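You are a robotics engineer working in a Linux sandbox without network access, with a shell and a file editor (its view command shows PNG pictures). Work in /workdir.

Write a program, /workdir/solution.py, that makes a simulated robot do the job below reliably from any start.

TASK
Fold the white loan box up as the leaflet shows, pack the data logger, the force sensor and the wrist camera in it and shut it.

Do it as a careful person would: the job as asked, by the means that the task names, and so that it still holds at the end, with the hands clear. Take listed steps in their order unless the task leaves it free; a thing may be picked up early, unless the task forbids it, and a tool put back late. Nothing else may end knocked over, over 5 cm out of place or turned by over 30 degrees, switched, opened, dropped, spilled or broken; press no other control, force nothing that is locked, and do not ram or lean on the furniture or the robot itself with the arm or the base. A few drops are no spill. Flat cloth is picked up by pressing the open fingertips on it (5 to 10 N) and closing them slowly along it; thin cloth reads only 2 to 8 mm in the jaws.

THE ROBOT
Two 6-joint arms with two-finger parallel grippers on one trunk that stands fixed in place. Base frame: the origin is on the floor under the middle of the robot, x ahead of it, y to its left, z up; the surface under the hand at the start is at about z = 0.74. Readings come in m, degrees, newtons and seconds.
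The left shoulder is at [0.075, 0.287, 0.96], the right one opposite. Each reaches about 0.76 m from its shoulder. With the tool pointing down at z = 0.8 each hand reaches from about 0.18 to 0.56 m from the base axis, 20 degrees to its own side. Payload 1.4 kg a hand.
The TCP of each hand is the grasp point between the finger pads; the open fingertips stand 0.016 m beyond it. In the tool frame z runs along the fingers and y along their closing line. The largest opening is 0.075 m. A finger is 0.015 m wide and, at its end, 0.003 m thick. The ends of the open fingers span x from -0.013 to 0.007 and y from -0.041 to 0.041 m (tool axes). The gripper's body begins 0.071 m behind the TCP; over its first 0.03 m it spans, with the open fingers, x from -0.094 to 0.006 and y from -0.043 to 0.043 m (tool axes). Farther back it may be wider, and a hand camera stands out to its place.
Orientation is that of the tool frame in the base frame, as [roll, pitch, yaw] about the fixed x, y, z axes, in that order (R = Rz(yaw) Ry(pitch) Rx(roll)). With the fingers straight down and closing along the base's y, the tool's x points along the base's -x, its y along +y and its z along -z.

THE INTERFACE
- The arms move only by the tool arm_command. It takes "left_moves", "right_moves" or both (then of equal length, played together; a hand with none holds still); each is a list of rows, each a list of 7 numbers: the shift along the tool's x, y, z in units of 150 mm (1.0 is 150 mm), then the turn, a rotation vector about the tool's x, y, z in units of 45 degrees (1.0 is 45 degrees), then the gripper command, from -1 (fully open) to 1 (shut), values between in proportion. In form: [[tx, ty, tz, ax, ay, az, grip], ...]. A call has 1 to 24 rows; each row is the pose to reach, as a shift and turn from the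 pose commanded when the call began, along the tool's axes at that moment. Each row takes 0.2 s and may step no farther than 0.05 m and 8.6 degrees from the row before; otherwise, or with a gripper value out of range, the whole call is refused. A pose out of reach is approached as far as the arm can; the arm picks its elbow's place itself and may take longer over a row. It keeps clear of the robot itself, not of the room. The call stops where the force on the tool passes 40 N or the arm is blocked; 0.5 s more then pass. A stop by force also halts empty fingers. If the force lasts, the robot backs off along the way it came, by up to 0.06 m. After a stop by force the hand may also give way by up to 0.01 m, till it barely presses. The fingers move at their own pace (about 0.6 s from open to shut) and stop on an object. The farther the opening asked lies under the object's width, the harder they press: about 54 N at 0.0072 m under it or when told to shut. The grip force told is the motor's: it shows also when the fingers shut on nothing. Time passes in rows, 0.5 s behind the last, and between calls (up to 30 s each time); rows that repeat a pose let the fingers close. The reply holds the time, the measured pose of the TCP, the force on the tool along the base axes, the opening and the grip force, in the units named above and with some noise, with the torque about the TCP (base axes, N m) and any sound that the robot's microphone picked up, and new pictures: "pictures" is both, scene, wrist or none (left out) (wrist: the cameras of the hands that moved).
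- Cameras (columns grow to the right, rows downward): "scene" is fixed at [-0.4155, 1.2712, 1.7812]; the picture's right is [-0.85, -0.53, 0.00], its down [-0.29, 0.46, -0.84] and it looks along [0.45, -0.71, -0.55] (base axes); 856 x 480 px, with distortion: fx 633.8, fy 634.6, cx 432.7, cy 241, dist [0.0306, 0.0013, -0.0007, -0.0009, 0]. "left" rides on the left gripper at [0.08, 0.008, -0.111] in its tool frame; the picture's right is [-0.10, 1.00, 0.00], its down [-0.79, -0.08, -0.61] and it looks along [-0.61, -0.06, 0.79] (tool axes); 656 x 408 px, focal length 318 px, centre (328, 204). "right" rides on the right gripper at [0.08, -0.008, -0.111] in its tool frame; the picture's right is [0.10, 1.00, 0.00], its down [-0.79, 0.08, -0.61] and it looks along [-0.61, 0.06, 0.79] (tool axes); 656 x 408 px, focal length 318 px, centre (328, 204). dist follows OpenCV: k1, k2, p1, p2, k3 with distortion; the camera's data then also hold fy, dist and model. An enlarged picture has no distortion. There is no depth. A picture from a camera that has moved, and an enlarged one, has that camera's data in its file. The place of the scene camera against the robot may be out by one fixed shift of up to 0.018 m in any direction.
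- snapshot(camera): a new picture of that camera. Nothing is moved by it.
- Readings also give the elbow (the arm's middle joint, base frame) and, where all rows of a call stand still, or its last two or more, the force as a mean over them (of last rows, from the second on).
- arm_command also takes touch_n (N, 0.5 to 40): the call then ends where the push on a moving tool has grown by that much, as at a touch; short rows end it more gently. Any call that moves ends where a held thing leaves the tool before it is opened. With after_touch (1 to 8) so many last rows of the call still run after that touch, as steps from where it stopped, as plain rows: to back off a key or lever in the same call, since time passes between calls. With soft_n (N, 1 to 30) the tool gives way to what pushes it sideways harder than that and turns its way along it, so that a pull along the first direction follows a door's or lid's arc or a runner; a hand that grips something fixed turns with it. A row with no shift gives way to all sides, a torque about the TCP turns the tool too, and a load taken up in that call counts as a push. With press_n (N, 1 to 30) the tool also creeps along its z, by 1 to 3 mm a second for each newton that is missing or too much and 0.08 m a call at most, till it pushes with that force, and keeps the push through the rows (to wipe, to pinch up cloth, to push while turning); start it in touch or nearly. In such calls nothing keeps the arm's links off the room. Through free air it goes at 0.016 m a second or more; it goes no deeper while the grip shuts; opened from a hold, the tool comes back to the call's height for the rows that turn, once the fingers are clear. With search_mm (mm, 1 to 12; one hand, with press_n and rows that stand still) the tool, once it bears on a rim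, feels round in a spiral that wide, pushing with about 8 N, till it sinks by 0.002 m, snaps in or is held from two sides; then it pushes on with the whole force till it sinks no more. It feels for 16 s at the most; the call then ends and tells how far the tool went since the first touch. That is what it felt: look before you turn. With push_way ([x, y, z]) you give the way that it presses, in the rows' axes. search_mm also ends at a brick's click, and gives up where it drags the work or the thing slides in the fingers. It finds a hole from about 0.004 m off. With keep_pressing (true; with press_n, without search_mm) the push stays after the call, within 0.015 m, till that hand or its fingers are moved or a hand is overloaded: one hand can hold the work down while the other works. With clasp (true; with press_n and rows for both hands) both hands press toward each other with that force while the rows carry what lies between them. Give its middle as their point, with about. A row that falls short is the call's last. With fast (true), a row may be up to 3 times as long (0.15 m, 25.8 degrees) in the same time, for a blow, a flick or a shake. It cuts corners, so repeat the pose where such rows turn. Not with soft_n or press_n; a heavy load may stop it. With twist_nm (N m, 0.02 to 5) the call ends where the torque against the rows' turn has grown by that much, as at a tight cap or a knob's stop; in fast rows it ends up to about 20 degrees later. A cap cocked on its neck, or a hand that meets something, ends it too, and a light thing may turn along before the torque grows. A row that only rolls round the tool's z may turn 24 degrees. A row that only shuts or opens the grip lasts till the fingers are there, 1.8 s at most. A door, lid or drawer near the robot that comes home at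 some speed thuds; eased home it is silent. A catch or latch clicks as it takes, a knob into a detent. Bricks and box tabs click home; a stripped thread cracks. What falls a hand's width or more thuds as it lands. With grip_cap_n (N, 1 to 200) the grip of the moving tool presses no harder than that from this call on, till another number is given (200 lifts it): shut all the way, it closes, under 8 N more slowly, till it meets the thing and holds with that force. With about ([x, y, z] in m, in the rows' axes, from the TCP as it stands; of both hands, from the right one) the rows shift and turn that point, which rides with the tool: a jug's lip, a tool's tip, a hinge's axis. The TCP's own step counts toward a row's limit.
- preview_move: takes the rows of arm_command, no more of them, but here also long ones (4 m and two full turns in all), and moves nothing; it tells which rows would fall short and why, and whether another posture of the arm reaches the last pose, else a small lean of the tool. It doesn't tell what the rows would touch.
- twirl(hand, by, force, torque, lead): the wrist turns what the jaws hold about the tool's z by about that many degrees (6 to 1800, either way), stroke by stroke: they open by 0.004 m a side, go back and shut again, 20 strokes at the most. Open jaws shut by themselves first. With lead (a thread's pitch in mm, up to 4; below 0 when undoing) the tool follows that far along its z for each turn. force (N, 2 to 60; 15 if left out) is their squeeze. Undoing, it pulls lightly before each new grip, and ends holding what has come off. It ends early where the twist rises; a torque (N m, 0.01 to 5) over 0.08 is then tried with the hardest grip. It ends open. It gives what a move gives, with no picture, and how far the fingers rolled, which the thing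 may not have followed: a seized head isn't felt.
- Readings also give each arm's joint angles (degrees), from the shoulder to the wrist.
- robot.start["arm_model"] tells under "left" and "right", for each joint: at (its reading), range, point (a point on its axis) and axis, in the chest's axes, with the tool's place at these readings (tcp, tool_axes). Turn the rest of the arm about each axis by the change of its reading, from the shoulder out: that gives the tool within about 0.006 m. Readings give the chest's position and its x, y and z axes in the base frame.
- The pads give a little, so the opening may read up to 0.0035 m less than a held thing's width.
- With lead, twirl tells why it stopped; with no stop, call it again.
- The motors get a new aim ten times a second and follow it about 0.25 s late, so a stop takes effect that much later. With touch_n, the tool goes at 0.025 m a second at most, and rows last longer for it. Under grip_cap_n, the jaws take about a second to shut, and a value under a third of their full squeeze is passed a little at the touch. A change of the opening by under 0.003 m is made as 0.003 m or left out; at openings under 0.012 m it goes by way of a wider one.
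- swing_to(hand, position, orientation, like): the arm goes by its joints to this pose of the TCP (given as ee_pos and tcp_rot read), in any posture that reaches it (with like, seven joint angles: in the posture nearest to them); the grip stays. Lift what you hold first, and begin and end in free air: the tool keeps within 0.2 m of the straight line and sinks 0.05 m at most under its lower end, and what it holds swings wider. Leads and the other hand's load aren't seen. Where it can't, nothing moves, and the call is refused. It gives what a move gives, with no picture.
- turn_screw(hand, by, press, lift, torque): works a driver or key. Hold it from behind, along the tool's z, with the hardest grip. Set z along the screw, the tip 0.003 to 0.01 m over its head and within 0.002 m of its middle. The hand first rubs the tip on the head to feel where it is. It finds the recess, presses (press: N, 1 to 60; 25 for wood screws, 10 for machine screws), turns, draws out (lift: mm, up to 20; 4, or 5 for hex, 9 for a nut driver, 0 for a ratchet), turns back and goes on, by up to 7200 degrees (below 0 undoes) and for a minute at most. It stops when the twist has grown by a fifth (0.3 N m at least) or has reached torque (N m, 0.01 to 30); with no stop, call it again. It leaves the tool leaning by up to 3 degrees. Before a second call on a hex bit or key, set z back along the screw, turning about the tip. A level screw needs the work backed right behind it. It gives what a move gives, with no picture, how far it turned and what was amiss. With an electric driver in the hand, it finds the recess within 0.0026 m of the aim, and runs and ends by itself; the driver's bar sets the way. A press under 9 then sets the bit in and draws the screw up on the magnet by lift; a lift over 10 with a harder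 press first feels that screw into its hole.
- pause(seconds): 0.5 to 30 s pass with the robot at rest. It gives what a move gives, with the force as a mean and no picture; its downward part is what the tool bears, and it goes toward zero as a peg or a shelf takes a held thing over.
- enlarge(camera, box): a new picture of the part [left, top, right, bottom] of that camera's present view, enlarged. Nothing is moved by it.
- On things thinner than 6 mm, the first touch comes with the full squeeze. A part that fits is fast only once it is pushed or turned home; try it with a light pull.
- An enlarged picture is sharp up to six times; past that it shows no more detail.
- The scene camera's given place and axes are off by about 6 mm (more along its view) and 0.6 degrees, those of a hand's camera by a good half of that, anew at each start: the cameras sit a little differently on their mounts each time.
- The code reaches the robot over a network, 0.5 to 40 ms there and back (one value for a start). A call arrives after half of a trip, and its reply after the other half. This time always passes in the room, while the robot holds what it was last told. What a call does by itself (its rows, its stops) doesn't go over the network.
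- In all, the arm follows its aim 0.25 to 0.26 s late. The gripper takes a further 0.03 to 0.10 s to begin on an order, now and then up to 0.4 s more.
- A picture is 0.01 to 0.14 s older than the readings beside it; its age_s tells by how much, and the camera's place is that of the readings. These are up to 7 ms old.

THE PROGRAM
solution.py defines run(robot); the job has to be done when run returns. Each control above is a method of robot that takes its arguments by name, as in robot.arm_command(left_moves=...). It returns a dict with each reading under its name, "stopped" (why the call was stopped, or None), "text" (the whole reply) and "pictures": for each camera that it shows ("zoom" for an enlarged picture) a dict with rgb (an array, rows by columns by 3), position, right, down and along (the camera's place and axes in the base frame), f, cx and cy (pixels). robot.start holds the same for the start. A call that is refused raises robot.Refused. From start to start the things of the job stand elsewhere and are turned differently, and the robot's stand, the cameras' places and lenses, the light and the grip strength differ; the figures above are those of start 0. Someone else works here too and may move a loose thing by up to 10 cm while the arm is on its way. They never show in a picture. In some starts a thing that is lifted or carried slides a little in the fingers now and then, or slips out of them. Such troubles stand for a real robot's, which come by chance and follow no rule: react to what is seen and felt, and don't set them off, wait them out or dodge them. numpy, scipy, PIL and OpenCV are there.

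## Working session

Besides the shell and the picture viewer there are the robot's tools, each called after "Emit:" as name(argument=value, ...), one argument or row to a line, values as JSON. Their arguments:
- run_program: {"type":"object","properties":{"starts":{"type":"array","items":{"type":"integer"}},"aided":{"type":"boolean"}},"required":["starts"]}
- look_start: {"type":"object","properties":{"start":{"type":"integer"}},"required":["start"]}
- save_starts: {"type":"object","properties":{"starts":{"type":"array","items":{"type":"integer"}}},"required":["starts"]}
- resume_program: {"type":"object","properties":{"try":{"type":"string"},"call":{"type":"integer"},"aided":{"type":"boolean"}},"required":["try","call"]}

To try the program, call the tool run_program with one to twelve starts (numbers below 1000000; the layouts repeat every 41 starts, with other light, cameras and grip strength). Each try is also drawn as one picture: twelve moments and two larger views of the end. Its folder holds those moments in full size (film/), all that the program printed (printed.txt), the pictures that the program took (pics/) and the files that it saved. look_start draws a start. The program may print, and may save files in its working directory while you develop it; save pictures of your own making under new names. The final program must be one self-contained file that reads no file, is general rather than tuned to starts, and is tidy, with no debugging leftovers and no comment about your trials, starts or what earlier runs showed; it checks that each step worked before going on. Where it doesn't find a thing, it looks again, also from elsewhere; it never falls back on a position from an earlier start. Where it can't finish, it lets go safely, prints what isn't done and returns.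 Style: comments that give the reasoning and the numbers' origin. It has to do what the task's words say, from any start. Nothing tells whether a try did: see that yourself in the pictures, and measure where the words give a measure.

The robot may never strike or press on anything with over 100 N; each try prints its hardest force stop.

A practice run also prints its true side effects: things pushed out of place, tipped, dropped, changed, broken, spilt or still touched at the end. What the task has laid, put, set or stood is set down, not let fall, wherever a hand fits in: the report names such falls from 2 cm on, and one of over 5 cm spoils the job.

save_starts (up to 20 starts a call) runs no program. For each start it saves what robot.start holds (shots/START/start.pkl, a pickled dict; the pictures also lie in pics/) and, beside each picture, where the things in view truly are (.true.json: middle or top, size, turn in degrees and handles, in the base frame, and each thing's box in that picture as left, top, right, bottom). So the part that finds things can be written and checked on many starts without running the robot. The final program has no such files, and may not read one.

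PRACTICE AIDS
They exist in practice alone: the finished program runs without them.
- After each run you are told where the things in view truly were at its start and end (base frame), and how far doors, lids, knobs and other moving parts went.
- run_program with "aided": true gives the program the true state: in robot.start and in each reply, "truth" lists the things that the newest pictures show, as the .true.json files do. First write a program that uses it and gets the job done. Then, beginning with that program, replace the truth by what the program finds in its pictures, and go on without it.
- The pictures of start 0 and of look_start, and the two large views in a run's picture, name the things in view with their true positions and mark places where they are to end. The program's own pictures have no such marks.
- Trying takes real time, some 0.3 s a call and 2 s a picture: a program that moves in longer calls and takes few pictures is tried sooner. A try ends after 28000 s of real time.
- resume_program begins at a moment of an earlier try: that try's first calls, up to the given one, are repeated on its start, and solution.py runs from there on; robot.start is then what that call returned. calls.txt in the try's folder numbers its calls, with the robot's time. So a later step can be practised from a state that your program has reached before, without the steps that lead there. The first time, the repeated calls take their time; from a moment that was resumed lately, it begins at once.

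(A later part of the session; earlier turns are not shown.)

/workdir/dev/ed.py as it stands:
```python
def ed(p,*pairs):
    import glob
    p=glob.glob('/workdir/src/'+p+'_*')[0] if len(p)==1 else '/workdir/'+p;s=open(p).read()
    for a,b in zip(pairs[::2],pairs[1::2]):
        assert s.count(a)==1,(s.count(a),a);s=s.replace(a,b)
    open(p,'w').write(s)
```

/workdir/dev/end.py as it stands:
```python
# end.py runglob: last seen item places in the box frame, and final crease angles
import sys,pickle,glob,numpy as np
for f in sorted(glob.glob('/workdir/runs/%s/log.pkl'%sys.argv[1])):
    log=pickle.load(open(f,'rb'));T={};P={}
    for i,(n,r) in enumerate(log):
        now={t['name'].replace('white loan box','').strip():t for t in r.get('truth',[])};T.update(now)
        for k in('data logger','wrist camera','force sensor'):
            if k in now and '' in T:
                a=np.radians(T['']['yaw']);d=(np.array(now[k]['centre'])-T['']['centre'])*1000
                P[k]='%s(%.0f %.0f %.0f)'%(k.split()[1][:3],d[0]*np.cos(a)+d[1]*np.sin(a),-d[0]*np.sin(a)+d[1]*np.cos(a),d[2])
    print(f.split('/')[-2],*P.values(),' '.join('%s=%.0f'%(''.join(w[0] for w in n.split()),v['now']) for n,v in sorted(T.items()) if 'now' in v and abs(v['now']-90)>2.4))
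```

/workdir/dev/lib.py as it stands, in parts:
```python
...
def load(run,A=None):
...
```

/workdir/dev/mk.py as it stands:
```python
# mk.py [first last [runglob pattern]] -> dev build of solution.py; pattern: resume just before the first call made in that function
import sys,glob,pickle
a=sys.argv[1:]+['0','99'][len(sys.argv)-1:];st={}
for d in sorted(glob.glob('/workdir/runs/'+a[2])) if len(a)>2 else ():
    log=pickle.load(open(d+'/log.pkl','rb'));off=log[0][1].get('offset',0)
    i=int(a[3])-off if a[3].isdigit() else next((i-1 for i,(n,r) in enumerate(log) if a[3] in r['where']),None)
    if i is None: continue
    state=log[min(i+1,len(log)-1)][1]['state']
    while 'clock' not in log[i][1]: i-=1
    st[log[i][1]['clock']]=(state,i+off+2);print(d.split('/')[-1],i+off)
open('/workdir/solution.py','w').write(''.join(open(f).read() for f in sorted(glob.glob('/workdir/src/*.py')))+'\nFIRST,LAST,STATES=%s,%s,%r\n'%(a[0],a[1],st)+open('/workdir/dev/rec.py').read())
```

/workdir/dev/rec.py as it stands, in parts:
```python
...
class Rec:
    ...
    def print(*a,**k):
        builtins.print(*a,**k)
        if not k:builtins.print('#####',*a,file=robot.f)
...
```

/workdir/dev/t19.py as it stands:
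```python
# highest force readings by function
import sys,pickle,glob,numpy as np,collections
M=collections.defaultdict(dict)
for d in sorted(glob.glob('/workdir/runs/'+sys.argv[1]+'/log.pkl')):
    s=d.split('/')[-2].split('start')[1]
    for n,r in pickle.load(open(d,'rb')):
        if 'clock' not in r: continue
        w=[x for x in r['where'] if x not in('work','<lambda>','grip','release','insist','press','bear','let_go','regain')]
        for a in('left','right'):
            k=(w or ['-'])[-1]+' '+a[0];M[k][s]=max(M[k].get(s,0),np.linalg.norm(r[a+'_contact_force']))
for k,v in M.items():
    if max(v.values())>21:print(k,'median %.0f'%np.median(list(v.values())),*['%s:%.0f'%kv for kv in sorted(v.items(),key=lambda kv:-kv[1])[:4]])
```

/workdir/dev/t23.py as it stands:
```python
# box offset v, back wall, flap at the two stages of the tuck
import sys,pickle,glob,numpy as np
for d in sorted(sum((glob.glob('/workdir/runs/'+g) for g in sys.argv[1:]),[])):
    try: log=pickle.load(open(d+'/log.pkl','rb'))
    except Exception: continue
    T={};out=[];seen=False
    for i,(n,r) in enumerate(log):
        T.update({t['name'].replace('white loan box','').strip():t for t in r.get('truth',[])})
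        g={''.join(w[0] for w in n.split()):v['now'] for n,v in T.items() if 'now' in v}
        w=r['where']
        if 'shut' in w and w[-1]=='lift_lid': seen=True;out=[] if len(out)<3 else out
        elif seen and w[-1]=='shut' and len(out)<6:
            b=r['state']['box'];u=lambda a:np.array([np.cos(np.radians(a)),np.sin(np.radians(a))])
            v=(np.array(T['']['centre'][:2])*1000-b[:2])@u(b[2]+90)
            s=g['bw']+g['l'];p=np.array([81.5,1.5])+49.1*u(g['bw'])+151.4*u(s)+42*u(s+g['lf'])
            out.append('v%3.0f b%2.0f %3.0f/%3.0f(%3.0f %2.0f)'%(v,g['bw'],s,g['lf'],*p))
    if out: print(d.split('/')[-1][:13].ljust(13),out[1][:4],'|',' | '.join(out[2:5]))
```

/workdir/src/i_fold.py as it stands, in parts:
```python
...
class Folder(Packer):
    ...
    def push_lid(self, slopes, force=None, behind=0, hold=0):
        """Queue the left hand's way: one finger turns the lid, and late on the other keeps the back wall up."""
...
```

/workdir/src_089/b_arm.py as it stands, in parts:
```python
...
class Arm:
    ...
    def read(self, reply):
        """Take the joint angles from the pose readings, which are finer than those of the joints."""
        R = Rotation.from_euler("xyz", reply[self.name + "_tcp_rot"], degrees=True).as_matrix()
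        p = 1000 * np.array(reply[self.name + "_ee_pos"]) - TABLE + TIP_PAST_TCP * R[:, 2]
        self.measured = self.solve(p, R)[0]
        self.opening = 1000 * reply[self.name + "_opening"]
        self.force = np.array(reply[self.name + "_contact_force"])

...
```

```bash
cd /workdir; python3 dev/t24.py '089*' '090*'; python3 dev/t23.py '090*'; python3 dev/end.py '090*'; python3 dev/t19.py '090*' | tail -8
```

```text
089_start148  145/ 64 r 27 n  4 | 148/113 r 40 n  2 | 165/117 r 36 n  4 (-57 48) | 166/116 r 36 n  4 (-57 46)
089_start167  149/ 59 r 19 n  7 | 153/104 r 30 n -0 | 168/113 r 30 n -0 (-59 41) | 168/112 r 30 n  0 (-59 40)
089_start194  146/ 59 r 26 n  1 | 150/105 r 33 n -1 | 165/112 r 37 n  1 (-60 49) | 166/112 r 33 n  1 (-60 45)
089_start197  148/ 59 r 21 n  5 | 152/103 r 28 n  0 | 168/112 r 26 n  2 (-58 40) | 170/110 r 26 n  2 (-59 36)
089_start200  146/ 60 r 27 n  2 | 149/110 r 40 n  1 | 165/117 r 35 n  2 (-56 48) | 166/117 r 35 n  2 (-57 47)
089_start205  146/ 60 r 27 n  2 | 150/107 r 36 n  2 | 166/114 r 36 n  3 (-58 47) | 166/114 r 36 n  3 (-58 46)
089_start208  149/ 60 r 18 n  7 | 154/106 r 27 n -0 | 168/115 r 31 n  2 (-57 42) | 168/115 r 31 n  2 (-57 40)
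089_start240  146/ 61 r 26 n  3 | 150/109 r 34 n  3 | 166/117 r 35 n  2 (-56 47) | 166/117 r 35 n  2 (-56 46)
089_start300  149/ 59 r 21 n  7 | 153/102 r 26 n -1 | 169/112 r 29 n  1 (-59 38) | 170/111 r 29 n  1 (-59 36)
089_start307  147/ 60 r 24 n  4 | 150/109 r 33 n  2 | 165/118 r 38 n  3 (-56 49) | 165/118 r 38 n  3 (-56 48)
090_start148  145/ 64 r 27 n  4 | 149/115 r 32 n  3 | 166/120 r 33 n  3 (-55 47) | 166/119 r 32 n  3 (-55 46)
090_start167  146/ 59 r 26 n  3 | 152/109 r 27 n  1 | 168/114 r 28 n  2 (-57 41) | 168/114 r 28 n  2 (-57 40)
090_start194  145/ 60 r 28 n  1 | 151/105 r 28 n -1 | 166/113 r 29 n  1 (-59 45) | 167/113 r 29 n  1 (-59 43)
090_start200  146/ 60 r 28 n  3 | 150/112 r 30 n  2 | 166/117 r 30 n  3 (-56 46) | 167/117 r 31 n  3 (-56 45)
090_start208  149/ 59 r 19 n  7 | 156/ 89 r 11 n -1 | 174/ 91 r 13 n  1 (-70 25) | 176/ 90 r  7 n  1 (-70 18)
090_start300  149/ 59 r 19 n  9 | 155/ 99 r 17 n -1 | 171/102 r 18 n  1 (-63 32) | 172/102 r 18 n  0 (-63 30)
090_start148  v -0 | v -0 b86 149/115(-50 86) | v -0 b90 166/120(-55 47) | v -0 b90 166/119(-55 46)
090_start167  v  6 | v  6 b84 152/109(-54 80) | v  5 b89 168/114(-57 41) | v  5 b89 168/114(-57 40)
090_start194  v 12 | v 12 b86 151/105(-57 84) | v 12 b90 166/113(-59 45) | v 12 b90 167/113(-59 43)
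090_start200  v -1 | v -1 b87 150/112(-53 84) | v -1 b90 166/117(-56 46) | v -1 b90 167/117(-56 45)
090_start208  v  8 | v  9 b85 156/ 89(-70 72) | v 11 b87 174/ 91(-70 25) | v 12 b87 176/ 90(-70 18)
090_start300  v  3 | v  2 b84 155/ 99(-63 75) | v  2 b87 171/102(-63 32) | v  2 b87 172/102(-63 30)
090_start148 log(-42 36 12) cam(-40 -27 12) sen(32 -5 12) bw=88 iw=93 l=94 lf=86 wt=86
090_start167 log(-36 29 12) cam(-42 -29 12) sen(28 -9 12) bw=88 iw=94 l=94 lf=86 rlw=87 wt=86
090_start194 log(-40 27 12) cam(-40 -30 12) sen(30 -8 12) iw=94 l=92 lf=87 wt=85
090_start200 log(-37 30 12) cam(-40 -29 12) sen(31 -8 12) bw=87 iw=93 l=93 lf=87 wt=86
090_start208 log(-40 30 12) cam(-44 -27 12) sen(27 -9 12) bw=88 iw=92 l=95 lf=85 rlw=88 wt=87
090_start300 log(-41 31 12) cam(-44 -28 12) sen(26 -8 12) bw=88 iw=94 l=95 lf=85 rlw=87 wt=85
start_far_side r median 22 148:25 300:23 200:22 208:22
raise_side r median 24 148:27 300:25 200:25 167:24
start_near_side r median 25 300:26 148:26 200:25 194:24
twist_ear r median 18 148:21 200:19 167:18 300:17
press_front r median 27 148:29 200:28 300:27 208:27
```

```bash
cd /workdir; diff src_089/i_fold.py src/i_fold.py; diff src_089/h_items.py src/h_items.py; W=170 dev/tr.sh 090_start194 'take' 14 | tail -14; cat dev/tr.sh
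```

```text
502,503c502,503
<         force = 4.5 if turned < 80 else 5.5  # a flap that has missed the box once has lost some of its bend
<         for slope, fold in np.linspace((148, 53), (155, 132), 7):
---
>         force = 5 if turned < 80 else 6  # a flap that has missed the box once has lost some of its bend
>         for slope, fold in np.linspace((148, 53), (152.5, 132), 7):
505c505
<         self.push_lid([150], hold=force - 2.5)
---
>         self.push_lid([151], 3.5, hold=force - 3)
507c507
<         for slope, fold in np.linspace((158, 131), (170, 124), 5):
---
>         for slope, fold in np.linspace((156, 131), (168, 124), 5):
509c509
<             self.push_lid([slope], hold=force - 2)
---
>             self.push_lid([slope + 2], 4.5, hold=force - 2.5)
513c513
<         self.push_lid([172], 5, hold=force - 3)
---
>         self.push_lid([172], 6, hold=force - 3.5)
515c515
<         self.push_lid([172], 5)
---
>         self.push_lid([172], 6)
60c60
<                 arm.to(place.origin + 70 * Z, R, OPEN, step=35, swing=True)
---
>                 arm.to(place.origin + 70 * Z, R, OPEN, step=18, swing=True)  # faster, a stretched arm goes on swaying
56 take r[417 -151 28] e[-2 1 0] F[0 0 0] o75.0 |[-2 14 1] 1/0
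57 take r[417 -151 7] e[-2 2 1] F[-1 0 1] o75.0 |[-2 14 1] 1/0
58 grip r[417 -151 4] e[-2 1 -2] F[0 1 3] o41.6 |[-2 14 1] 1/0
60 put r[317 -321 43] e[-3 -1 -2] F[1 -1 -2] o41.6 |[-2 14 1] 1/0
61 put r[319 -321 4] e[-1 -1 -1] F[0 0 4] o41.6 |[-2 14 1] 1/0
62 release r[319 -321 5] e[-1 -1 0] F[0 0 4] o41.6 |[-2 14 1] 1/0
63 release r[320 -321 4] e[0 -1 -1] F[1 0 1] o53.6 |[-2 14 1] 1/0
64 put r[322 -321 79] e[2 -1 -1] F[0 0 0] o53.6 |[-2 14 1] 1/0
65 view |[-2 14 1] 1/0
68 take r[534 -122 25] e[-4 0 -3] F[0 1 1] o72.6 |[-2 14 1] 1/0
69 take r[536 -121 6] e[-2 1 0] F[0 0 2] o72.6 |[-2 14 1] 1/0
70 grip r[536 -121 3] e[-2 1 -3] F[-3 -2 3] o50.9 |[-2 14 1] 1/0
72 put r[414 -319 40] e[-6 1 -5] F[3 1 -1] o50.9 |[-2 14 1] 1/0
73 put r[414 -320 3] e[-6 0 -2] F[-1 0 2] o50.9 |[-2 14 1] 1/0
# tr.sh run pattern count [skip-regex]
f=/workdir/runs/$1/trace.txt; n=$(grep -n -- "$2" $f | head -1 | cut -d: -f1); tail -n +$n $f | head -$3 | grep -v -- "${4:-zzzz}" | sed 's/ t[0-9]* [a-z_]*\// /' | cut -c1-${W:-200}
```

```bash
cd /workdir && python3 - <<'EOF'
exec(open('/workdir/dev/ed.py').read())
ed('i',"(152.5, 132), 7)","(154, 132), 7)",
   "self.push_lid([151], 3.5, hold=force - 3)","self.push_lid([150], hold=force - 3)",
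   "np.linspace((156, 131), (168, 124), 5)","np.linspace((157, 131), (169, 124), 5)",
   "self.push_lid([slope + 2], 4.5, hold=force - 2.5)","self.push_lid([slope + 1], 4, hold=force - 2.5)")
EOF
cat > dev/t26.py <<'EOF'
# where the right tip and the item were at each grip in take
import sys,glob,pickle,numpy as np
exec(open('/workdir/dev/lib.py').read())
for d in sorted(sum((glob.glob('/workdir/runs/'+g) for g in sys.argv[1:]),[])):
    log=pickle.load(open(d+'/log.pkl','rb'));print(d[-12:]);last={}
    for i,(n,r) in enumerate(log):
        w=r['where']
        for t in r.get('truth',[]):
            if t['name']=='wrist camera':
                c=np.round(np.array(t['centre'])*1000)
                if np.abs(c-last.get('c',0)).max()>3: print('  ',i,w[-2:],'cam truly',c)
                last['c']=c
        if 'pack' in w and 'grip' in w and n=='arm_command':
            print('  ',i,'grip at',np.round(np.array(r['right_ee_pos'])*1000),round(r['right_opening']*1000))
EOF
python3 dev/t26.py 090_start194 090_start208
```

```text
090_start194
   0 ['__init__'] cam truly [ 426. -144.  750.]
   58 ['take', 'grip'] cam truly [ 422. -143.  751.]
   60 ['clear_room', 'put'] cam truly [ 328. -314.  788.]
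   61 ['clear_room', 'put'] cam truly [ 330. -314.  751.]
   460 grip at [ 376. -403.  759.] 44
   475 ['pack', 'take'] cam truly [ 336. -231.  750.]
   477 grip at [ 327. -318.  759.] 0
   498 grip at [ 333. -225.  762.] 41
   500 ['pack', 'put'] cam truly [337.  -9. 814.]
   501 ['pack', 'put'] cam truly [337.  -9. 754.]
   515 grip at [ 424. -318.  760.] 51
090_start208
   0 ['__init__'] cam truly [ 544. -261.  750.]
   57 ['clear_room', 'put'] cam truly [ 365. -311.  792.]
   58 ['clear_room', 'put'] cam truly [ 370. -312.  753.]
   502 grip at [ 411. -397.  756.] 44
   517 ['pack', 'take'] cam truly [ 414. -230.  750.]
   519 grip at [ 367. -312.  759.] 0
   543 grip at [ 409. -224.  757.] 42
   545 ['pack', 'put'] cam truly [379. -12. 816.]
   546 ['pack', 'put'] cam truly [377. -14. 754.]
   560 grip at [ 455. -314.  757.] 51
```

```bash
cd /workdir; diff src_089/i_fold.py src/i_fold.py; python3 dev/mk.py 16 16 '090_*' shut && python3 -m py_compile solution.py && echo ok
```

```text
502,503c502,503
<         force = 4.5 if turned < 80 else 5.5  # a flap that has missed the box once has lost some of its bend
<         for slope, fold in np.linspace((148, 53), (155, 132), 7):
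---
>         force = 5 if turned < 80 else 6  # a flap that has missed the box once has lost some of its bend
>         for slope, fold in np.linspace((148, 53), (154, 132), 7):
505c505
<         self.push_lid([150], hold=force - 2.5)
---
>         self.push_lid([150], hold=force - 3)
507c507
<         for slope, fold in np.linspace((158, 131), (170, 124), 5):
---
>         for slope, fold in np.linspace((157, 131), (169, 124), 5):
509c509
<             self.push_lid([slope], hold=force - 2)
---
>             self.push_lid([slope + 1], 4, hold=force - 2.5)
513c513
<         self.push_lid([172], 5, hold=force - 3)
---
>         self.push_lid([172], 6, hold=force - 3.5)
515c515
<         self.push_lid([172], 5)
---
>         self.push_lid([172], 6)
090_start148 517
090_start167 529
090_start194 528
090_start200 495
090_start208 582
090_start300 540
ok
```

Emit:
resume_program(
  try="090_start208",
  call=582,
  aided=true,
)

```text
start 208: the program ran to its end; ended at 1085 s after 4 calls; force stops 0; side effects: none; picture: runs/091_start208/film.png
truly, at the start (base frame, m): white loan box middle [0.526, 0.044, 0.741], turned 28.0 degrees; data logger middle [0.763, -0.241, 0.75], turned -121.0 degrees; white loan box inside top [0.525, 0.045, 0.743], turned 28.0 degrees; force sensor middle [0.64, -0.189, 0.75], turned -62.0 degrees; wrist camera middle [0.544, -0.261, 0.75], turned 53.0 degrees; white loan box left back ear middle [0.378, 0.085, 0.741], turned to 0.0 degrees (shut 90.0, open 0.0); white loan box left lid wing middle [0.338, 0.182, 0.741], turned to 0.0 degrees (shut 90.0, open 0.0); white loan box left side middle [0.428, -0.009, 0.741], turned to 0.0 degrees (shut 90.0, open 0.0); white loan box back wall middle [0.476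, 0.137, 0.741], turned to -0.0 degrees (shut 90.0, open 0.0); white loan box lid middle [0.428, 0.227, 0.741], turned to 0.0 degrees (shut 90.0, open 0.0); white loan box lid flap middle [0.383, 0.312, 0.741], turned to 0.0 degrees (shut 90.0, open 0.0); white loan box left front ear middle [0.478, -0.103, 0.741], turned to -0.0 degrees (shut 90.0, open 0.0); white loan box right back ear middle [0.574, 0.189, 0.741], turned to 0.0 degrees (shut 90.0, open 0.0); white loan box right lid wing middle [0.516, 0.277, 0.741], turned to 0.0 degrees (shut 90.0, open 0.0); white loan box front wall middle [0.576, -0.05, 0.741], turned to -0.0 degrees (shut 90.0, open 0.0); white loan box right side middle [0.624, 0.096, 0.741], turned to 0.0 degrees (shut 90.0, open 0.0)
truly, at the end (base frame, m): white loan box middle [0.421, 0.015, 0.741], turned 1.0 degrees; data logger middle [0.38, 0.045, 0.753], turned -178.0 degrees; white loan box inside top [0.421, 0.016, 0.743], turned 1.0 degrees; force sensor middle [0.447, 0.006, 0.753], turned -71.0 degrees; wrist camera middle [0.377, -0.013, 0.753], turned 92.0 degrees; white loan box lid flap middle [0.418, 0.207, 0.921], turned to 59.4 degrees (shut 90.0, open 0.0); white loan box left lid wing middle [0.336, 0.158, 0.853], turned to 87.4 degrees (shut 90.0, open 0.0); white loan box wall top middle [0.422, -0.064, 0.791], turned to 83.2 degrees (shut 90.0, open 0.0); white loan box lid middle [0.418, 0.174, 0.84], turned to 12.3 degrees (shut 90.0, open 0.0); white loan box front wall middle [0.422, -0.067, 0.766], turned to 89.4 degrees (shut 90.0, open 0.0); white loan box inner wall middle [0.422, -0.06, 0.767], turned to 95.9 degrees (shut 90.0, open 0.0); white loan box left side middle [0.334, 0.013, 0.766], turned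 to 89.0 degrees (shut 90.0, open 0.0); white loan box right lid wing middle [0.501, 0.161, 0.853], turned to 87.1 degrees (shut 90.0, open 0.0); white loan box left back ear middle [0.36, 0.092, 0.766], turned to 89.3 degrees (shut 90.0, open 0.0); white loan box right side middle [0.507, 0.016, 0.766], turned to 89.7 degrees (shut 90.0, open 0.0); white loan box back wall middle [0.419, 0.114, 0.759], turned to 44.2 degrees (shut 90.0, open 0.0)
truly, parts that move: white loan box left back ear turns from 90 (shut) to 0 (open) degrees: 0 at the start, -6.7 to 149.5 on the way, 89.3 at the end; white loan box left lid wing turns from 90 (shut) to 0 (open) degrees: 0 at the start, 0 to 150.4 on the way, 87.4 at the end; white loan box left side turns from 90 (shut) to 0 (open) degrees: 0 at the start, -0.1 to 139 on the way, 89 at the end; white loan box back wall turns from 90 (shut) to 0 (open) degrees: -0 at the start, -2.4 to 90.5 on the way, 44.2 at the end; white loan box lid turns from 90 (shut) to 0 (open) degrees: 0 at the start, -0.7 to 28 on the way, 12.3 at the end; white loan box lid flap turns from 90 (shut) to 0 (open) degrees: 0 at the start, 0 to 102.7 on the way, 59.4 at the end; white loan box left front ear turns from 90 (shut) to 0 (open) degrees: -0 at the start, -6.5 to 149.6 on the way, 89.6 at the end; white loan box right back ear turns from 90 (shut) to 0 (open) degrees: 0 at the start, -7 to 148.3 on the way, 88.6 at the end
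The box is folded, packed and shut.
```

Emit:
resume_program(
  try="090_start148",
  call=517,
  aided=true,
)

```text
start 148: the program ran to its end; ended at 969 s after 4 calls; force stops 0; side effects: none; picture: runs/092_start148/film.png
truly, at the start (base frame, m): white loan box middle [0.433, 0.086, 0.741], turned -6.0 degrees; data logger middle [0.582, -0.123, 0.75], turned -73.0 degrees; white loan box inside top [0.434, 0.088, 0.743], turned -6.0 degrees; force sensor middle [0.45, -0.206, 0.75], turned 50.0 degrees; wrist camera middle [0.452, -0.338, 0.75], turned 171.0 degrees; white loan box left side middle [0.323, 0.098, 0.741], turned to 0.0 degrees (shut 90.0, open 0.0); white loan box left back ear middle [0.334, 0.203, 0.741], turned to 0.0 degrees (shut 90.0, open 0.0); white loan box left front ear middle [0.312, -0.009, 0.741], turned to -0.0 degrees (shut 90.0, open 0.0); white loan box back wall middle [0.445, 0.192, 0.741], turned to -0.0 degrees (shut 90.0, open 0.0); white loan box front wall middle [0.422, -0.02, 0.741], turned to -0.0 degrees (shut 90.0, open 0.0); white loan box inner wall middle [0.416, -0.075, 0.741], turned to 0.0 degrees (shut 90.0, open 0.0); white loan box wall top middle [0.419, -0.047, 0.741], turned to -0.0 degrees (shut 90.0, open 0.0); white loan box left lid wing middle [0.356, 0.306, 0.741], turned to 0.0 degrees (shut 90.0, open 0.0); white loan box right side middle [0.544, 0.074, 0.741], turned to 0.0 degrees (shut 90.0, open 0.0); white loan box lid middle [0.456, 0.292, 0.741], turned to 0.0 degrees (shut 90.0, open 0.0); white loan box right back ear middle [0.555, 0.179, 0.741], turned to 0.0 degrees (shut 90.0, open 0.0)
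truly, at the end (base frame, m): white loan box middle [0.38, 0.011, 0.741], turned -1.0 degrees; data logger middle [0.339, 0.049, 0.753], turned -177.0 degrees; white loan box inside top [0.38, 0.013, 0.743], turned -1.0 degrees; force sensor middle [0.412, 0.006, 0.753], turned 42.0 degrees; wrist camera middle [0.34, -0.014, 0.753], turned 180.0 degrees; white loan box left side middle [0.293, 0.013, 0.766], turned to 89.0 degrees (shut 90.0, open 0.0); white loan box wall top middle [0.378, -0.067, 0.791], turned to 83.2 degrees (shut 90.0, open 0.0); white loan box left front ear middle [0.321, -0.066, 0.767], turned to 89.6 degrees (shut 90.0, open 0.0); white loan box inner wall middle [0.379, -0.064, 0.767], turned to 95.9 degrees (shut 90.0, open 0.0); white loan box left back ear middle [0.322, 0.091, 0.766], turned to 89.0 degrees (shut 90.0, open 0.0); white loan box front wall middle [0.378, -0.071, 0.766], turned to 89.4 degrees (shut 90.0, open 0.0); white loan box lid flap middle [0.383, 0.205, 0.921], turned to 59.2 degrees (shut 90.0, open 0.0); white loan box back wall middle [0.382, 0.11, 0.759], turned to 44.1 degrees (shut 90.0, open 0.0); white loan box right side middle [0.467, 0.01, 0.766], turned to 89.0 degrees (shut 90.0, open 0.0); white loan box left lid wing middle [0.3, 0.159, 0.852], turned to 87.8 degrees (shut 90.0, open 0.0); white loan box lid middle [0.383, 0.171, 0.839], turned to 11.9 degrees (shut 90.0, open 0.0)
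truly, parts that move: white loan box left side turns from 90 (shut) to 0 (open) degrees: 0 at the start, 0 to 139.7 on the way, 89 at the end; white loan box left back ear turns from 90 (shut) to 0 (open) degrees: 0 at the start, -7.6 to 149 on the way, 89 at the end; white loan box left front ear turns from 90 (shut) to 0 (open) degrees: -0 at the start, -7.4 to 150 on the way, 89.6 at the end; white loan box back wall turns from 90 (shut) to 0 (open) degrees: -0 at the start, -4.8 to 90.5 on the way, 44.1 at the end; white loan box front wall turns from 90 (shut) to 0 (open) degrees: -0 at the start, -4.8 to 90.7 on the way, 89.4 at the end; white loan box inner wall turns from 90 (shut) to 0 (open) degrees: 0 at the start, 0 to 110.4 on the way, 95.9 at the end; white loan box wall top turns from 90 (shut) to 0 (open) degrees: -0 at the start, -0 to 97.1 on the way, 83.2 at the end; white loan box left lid wing turns from 90 (shut) to 0 (open) degrees: 0 at the start, 0 to 147.6 on the way, 87.8 at the end
The box is folded, packed and shut.
```

```bash
cd /workdir; grep -n "steps(job)\[" solution.py dev/*.py | head; grep -n "FIRST\b\|LAST\b" solution.py | cut -c1-160 | head
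```

```text
solution.py:1724:    try: work(job,steps(job)[FIRST*bool(STATE):LAST])
dev/rec.py:47:    try: work(job,steps(job)[FIRST*bool(STATE):LAST])
1677:FIRST,LAST,STATES=16,16,{967.6: ({'box': [376.47177972051867, 10.616634464140034, -0.5342728604817298], 'items': {'data logger': [337.85090027515514, 48.36
1724:    try: work(job,steps(job)[FIRST*bool(STATE):LAST])
```

```bash
cd /workdir; python3 dev/mk.py 16 17 '090_*' shut >/dev/null && python3 -m py_compile solution.py && grep -n "^FIRST" solution.py | cut -c1-40
```

```text
1677:FIRST,LAST,STATES=16,17,{967.6: ({'
```

Emit:
resume_program(
  try="090_start208",
  call=582,
  aided=true,
)

```text
start 208: the program ran to its end; ended at 1144 s after 30 calls; force stops 0; side effects: none; picture: runs/093_start208/film.png
truly, at the start (base frame, m): white loan box middle [0.526, 0.044, 0.741], turned 28.0 degrees; data logger middle [0.763, -0.241, 0.75], turned -121.0 degrees; white loan box inside top [0.525, 0.045, 0.743], turned 28.0 degrees; force sensor middle [0.64, -0.189, 0.75], turned -62.0 degrees; wrist camera middle [0.544, -0.261, 0.75], turned 53.0 degrees; white loan box left back ear middle [0.378, 0.085, 0.741], turned to 0.0 degrees (shut 90.0, open 0.0); white loan box left lid wing middle [0.338, 0.182, 0.741], turned to 0.0 degrees (shut 90.0, open 0.0); white loan box left side middle [0.428, -0.009, 0.741], turned to 0.0 degrees (shut 90.0, open 0.0); white loan box back wall middle [0.476, 0.137, 0.741], turned to -0.0 degrees (shut 90.0, open 0.0); white loan box lid middle [0.428, 0.227, 0.741], turned to 0.0 degrees (shut 90.0, open 0.0); white loan box lid flap middle [0.383, 0.312, 0.741], turned to 0.0 degrees (shut 90.0, open 0.0); white loan box left front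 ear middle [0.478, -0.103, 0.741], turned to -0.0 degrees (shut 90.0, open 0.0); white loan box right back ear middle [0.574, 0.189, 0.741], turned to 0.0 degrees (shut 90.0, open 0.0); white loan box right lid wing middle [0.516, 0.277, 0.741], turned to 0.0 degrees (shut 90.0, open 0.0); white loan box front wall middle [0.576, -0.05, 0.741], turned to -0.0 degrees (shut 90.0, open 0.0); white loan box right side middle [0.624, 0.096, 0.741], turned to 0.0 degrees (shut 90.0, open 0.0)
truly, at the end (base frame, m): white loan box wall top middle [0.422, -0.065, 0.791], turned to 86.2 degrees (shut 90.0, open 0.0); white loan box front wall middle [0.422, -0.068, 0.766], turned to 89.4 degrees (shut 90.0, open 0.0); white loan box inner wall middle [0.422, -0.061, 0.767], turned to 92.9 degrees (shut 90.0, open 0.0); white loan box left side middle [0.334, 0.012, 0.766], turned to 89.7 degrees (shut 90.0, open 0.0); white loan box left lid wing middle [0.338, 0.017, 0.768], turned to 87.9 degrees (shut 90.0, open 0.0); white loan box lid middle [0.421, 0.021, 0.787], turned to 94.7 degrees (shut 90.0, open 0.0); white loan box back wall middle [0.419, 0.096, 0.766], turned to 87.8 degrees (shut 90.0, open 0.0); white loan box right side middle [0.507, 0.015, 0.766], turned to 89.7 degrees (shut 90.0, open 0.0)
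truly, parts that move: white loan box left back ear turns from 90 (shut) to 0 (open) degrees: 0 at the start, 0 to 90.9 on the way, 89.8 at the end; white loan box left lid wing turns from 90 (shut) to 0 (open) degrees: 0 at the start, 0 to 87.9 on the way, 87.9 at the end; white loan box left side turns from 90 (shut) to 0 (open) degrees: 0 at the start, 0 to 89.7 on the way, 89.7 at the end; white loan box back wall turns from 90 (shut) to 0 (open) degrees: -0 at the start, -0 to 90.5 on the way, 87.8 at the end; white loan box lid turns from 90 (shut) to 0 (open) degrees: 0 at the start, 0 to 94.7 on the way, 94.7 at the end; white loan box lid flap turns from 90 (shut) to 0 (open) degrees: 0 at the start, 0 to 115.4 on the way, 85 at the end; white loan box left front ear turns from 90 (shut) to 0 (open) degrees: -0 at the start, -0 to -0 on the way, -0 at the end; white loan box right back ear turns from 90 (shut) to 0 (open) degrees: 0 at the start, 0 to 90.1 on the way, 89.4 at the end
The box is folded, packed and shut.
```

Emit:
resume_program(
  try="090_start148",
  call=517,
  aided=true,
)

```text
start 148: the program ran to its end; ended at 1030 s after 30 calls; force stops 0; side effects: none; picture: runs/094_start148/film.png
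truly, at the start (base frame, m): white loan box middle [0.433, 0.086, 0.741], turned -6.0 degrees; data logger middle [0.582, -0.123, 0.75], turned -73.0 degrees; white loan box inside top [0.434, 0.088, 0.743], turned -6.0 degrees; force sensor middle [0.45, -0.206, 0.75], turned 50.0 degrees; wrist camera middle [0.452, -0.338, 0.75], turned 171.0 degrees; white loan box left side middle [0.323, 0.098, 0.741], turned to 0.0 degrees (shut 90.0, open 0.0); white loan box left back ear middle [0.334, 0.203, 0.741], turned to 0.0 degrees (shut 90.0, open 0.0); white loan box left front ear middle [0.312, -0.009, 0.741], turned to -0.0 degrees (shut 90.0, open 0.0); white loan box back wall middle [0.445, 0.192, 0.741], turned to -0.0 degrees (shut 90.0, open 0.0); white loan box front wall middle [0.422, -0.02, 0.741], turned to -0.0 degrees (shut 90.0, open 0.0); white loan box inner wall middle [0.416, -0.075, 0.741], turned to 0.0 degrees (shut 90.0, open 0.0); white loan box wall top middle [0.419, -0.047, 0.741], turned to -0.0 degrees (shut 90.0, open 0.0); white loan box left lid wing middle [0.356, 0.306, 0.741], turned to 0.0 degrees (shut 90.0, open 0.0); white loan box right side middle [0.544, 0.074, 0.741], turned to 0.0 degrees (shut 90.0, open 0.0); white loan box lid middle [0.456, 0.292, 0.741], turned to 0.0 degrees (shut 90.0, open 0.0); white loan box right back ear middle [0.555, 0.179, 0.741], turned to 0.0 degrees (shut 90.0, open 0.0)
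truly, at the end (base frame, m): white loan box wall top middle [0.378, -0.066, 0.791], turned to 85.9 degrees (shut 90.0, open 0.0); white loan box front wall middle [0.378, -0.069, 0.766], turned to 89.4 degrees (shut 90.0, open 0.0); white loan box inner wall middle [0.379, -0.062, 0.767], turned to 93.2 degrees (shut 90.0, open 0.0); white loan box lid middle [0.38, 0.02, 0.789], turned to 93.9 degrees (shut 90.0, open 0.0); white loan box left side middle [0.293, 0.014, 0.766], turned to 89.5 degrees (shut 90.0, open 0.0); white loan box left lid wing middle [0.297, 0.019, 0.77], turned to 87.8 degrees (shut 90.0, open 0.0); white loan box back wall middle [0.381, 0.096, 0.766], turned to 87.5 degrees (shut 90.0, open 0.0); white loan box right side middle [0.466, 0.012, 0.766], turned to 89.5 degrees (shut 90.0, open 0.0)
truly, parts that move: white loan box left side turns from 90 (shut) to 0 (open) degrees: 0 at the start, 0 to 89.5 on the way, 89.5 at the end; white loan box left back ear turns from 90 (shut) to 0 (open) degrees: 0 at the start, 0 to 90.2 on the way, 89.5 at the end; white loan box left front ear turns from 90 (shut) to 0 (open) degrees: -0 at the start, -0 to 89.6 on the way, 89.6 at the end; white loan box back wall turns from 90 (shut) to 0 (open) degrees: -0 at the start, -0 to 90.5 on the way, 87.5 at the end; white loan box front wall turns from 90 (shut) to 0 (open) degrees: -0 at the start, -0 to 90.5 on the way, 89.4 at the end; white loan box inner wall turns from 90 (shut) to 0 (open) degrees: 0 at the start, 0 to 95.9 on the way, 93.2 at the end; white loan box wall top turns from 90 (shut) to 0 (open) degrees: -0 at the start, -0 to 85.9 on the way, 85.9 at the end; white loan box left lid wing turns from 90 (shut) to 0 (open) degrees: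 0 at the start, 0 to 87.8 on the way, 87.8 at the end
The box is folded, packed and shut.
```

```bash
cd /workdir; python3 dev/t24.py '093*' '094*'; cat src/*.py > solution.py && python3 -m py_compile solution.py && awk 'length>120 {print "long: "FNR}' solution.py; grep -n -i "truth\|open(\|pickle\|imwrite\|debug" solution.py; python3 -m pyflakes solution.py 2>&1 | head -5; wc -l solution.py; md5sum solution.py; cp -r src src_095
```

```text
093_start208  148/ 59 r 21 n  4 | 152/110 r 29 n  0 | 168/115 r 31 n  2 (-57 41) | 169/115 r 31 n  2 (-57 40)
094_start148  146/ 60 r 25 n  4 | 150/114 r 35 n  2 | 166/120 r 32 n  3 (-54 46) | 166/120 r 32 n  3 (-54 46)
python3.13: No module named pyflakes
1675 solution.py
89566b859d5f6de44a8e9f08f6cd6f8c  solution.py
```

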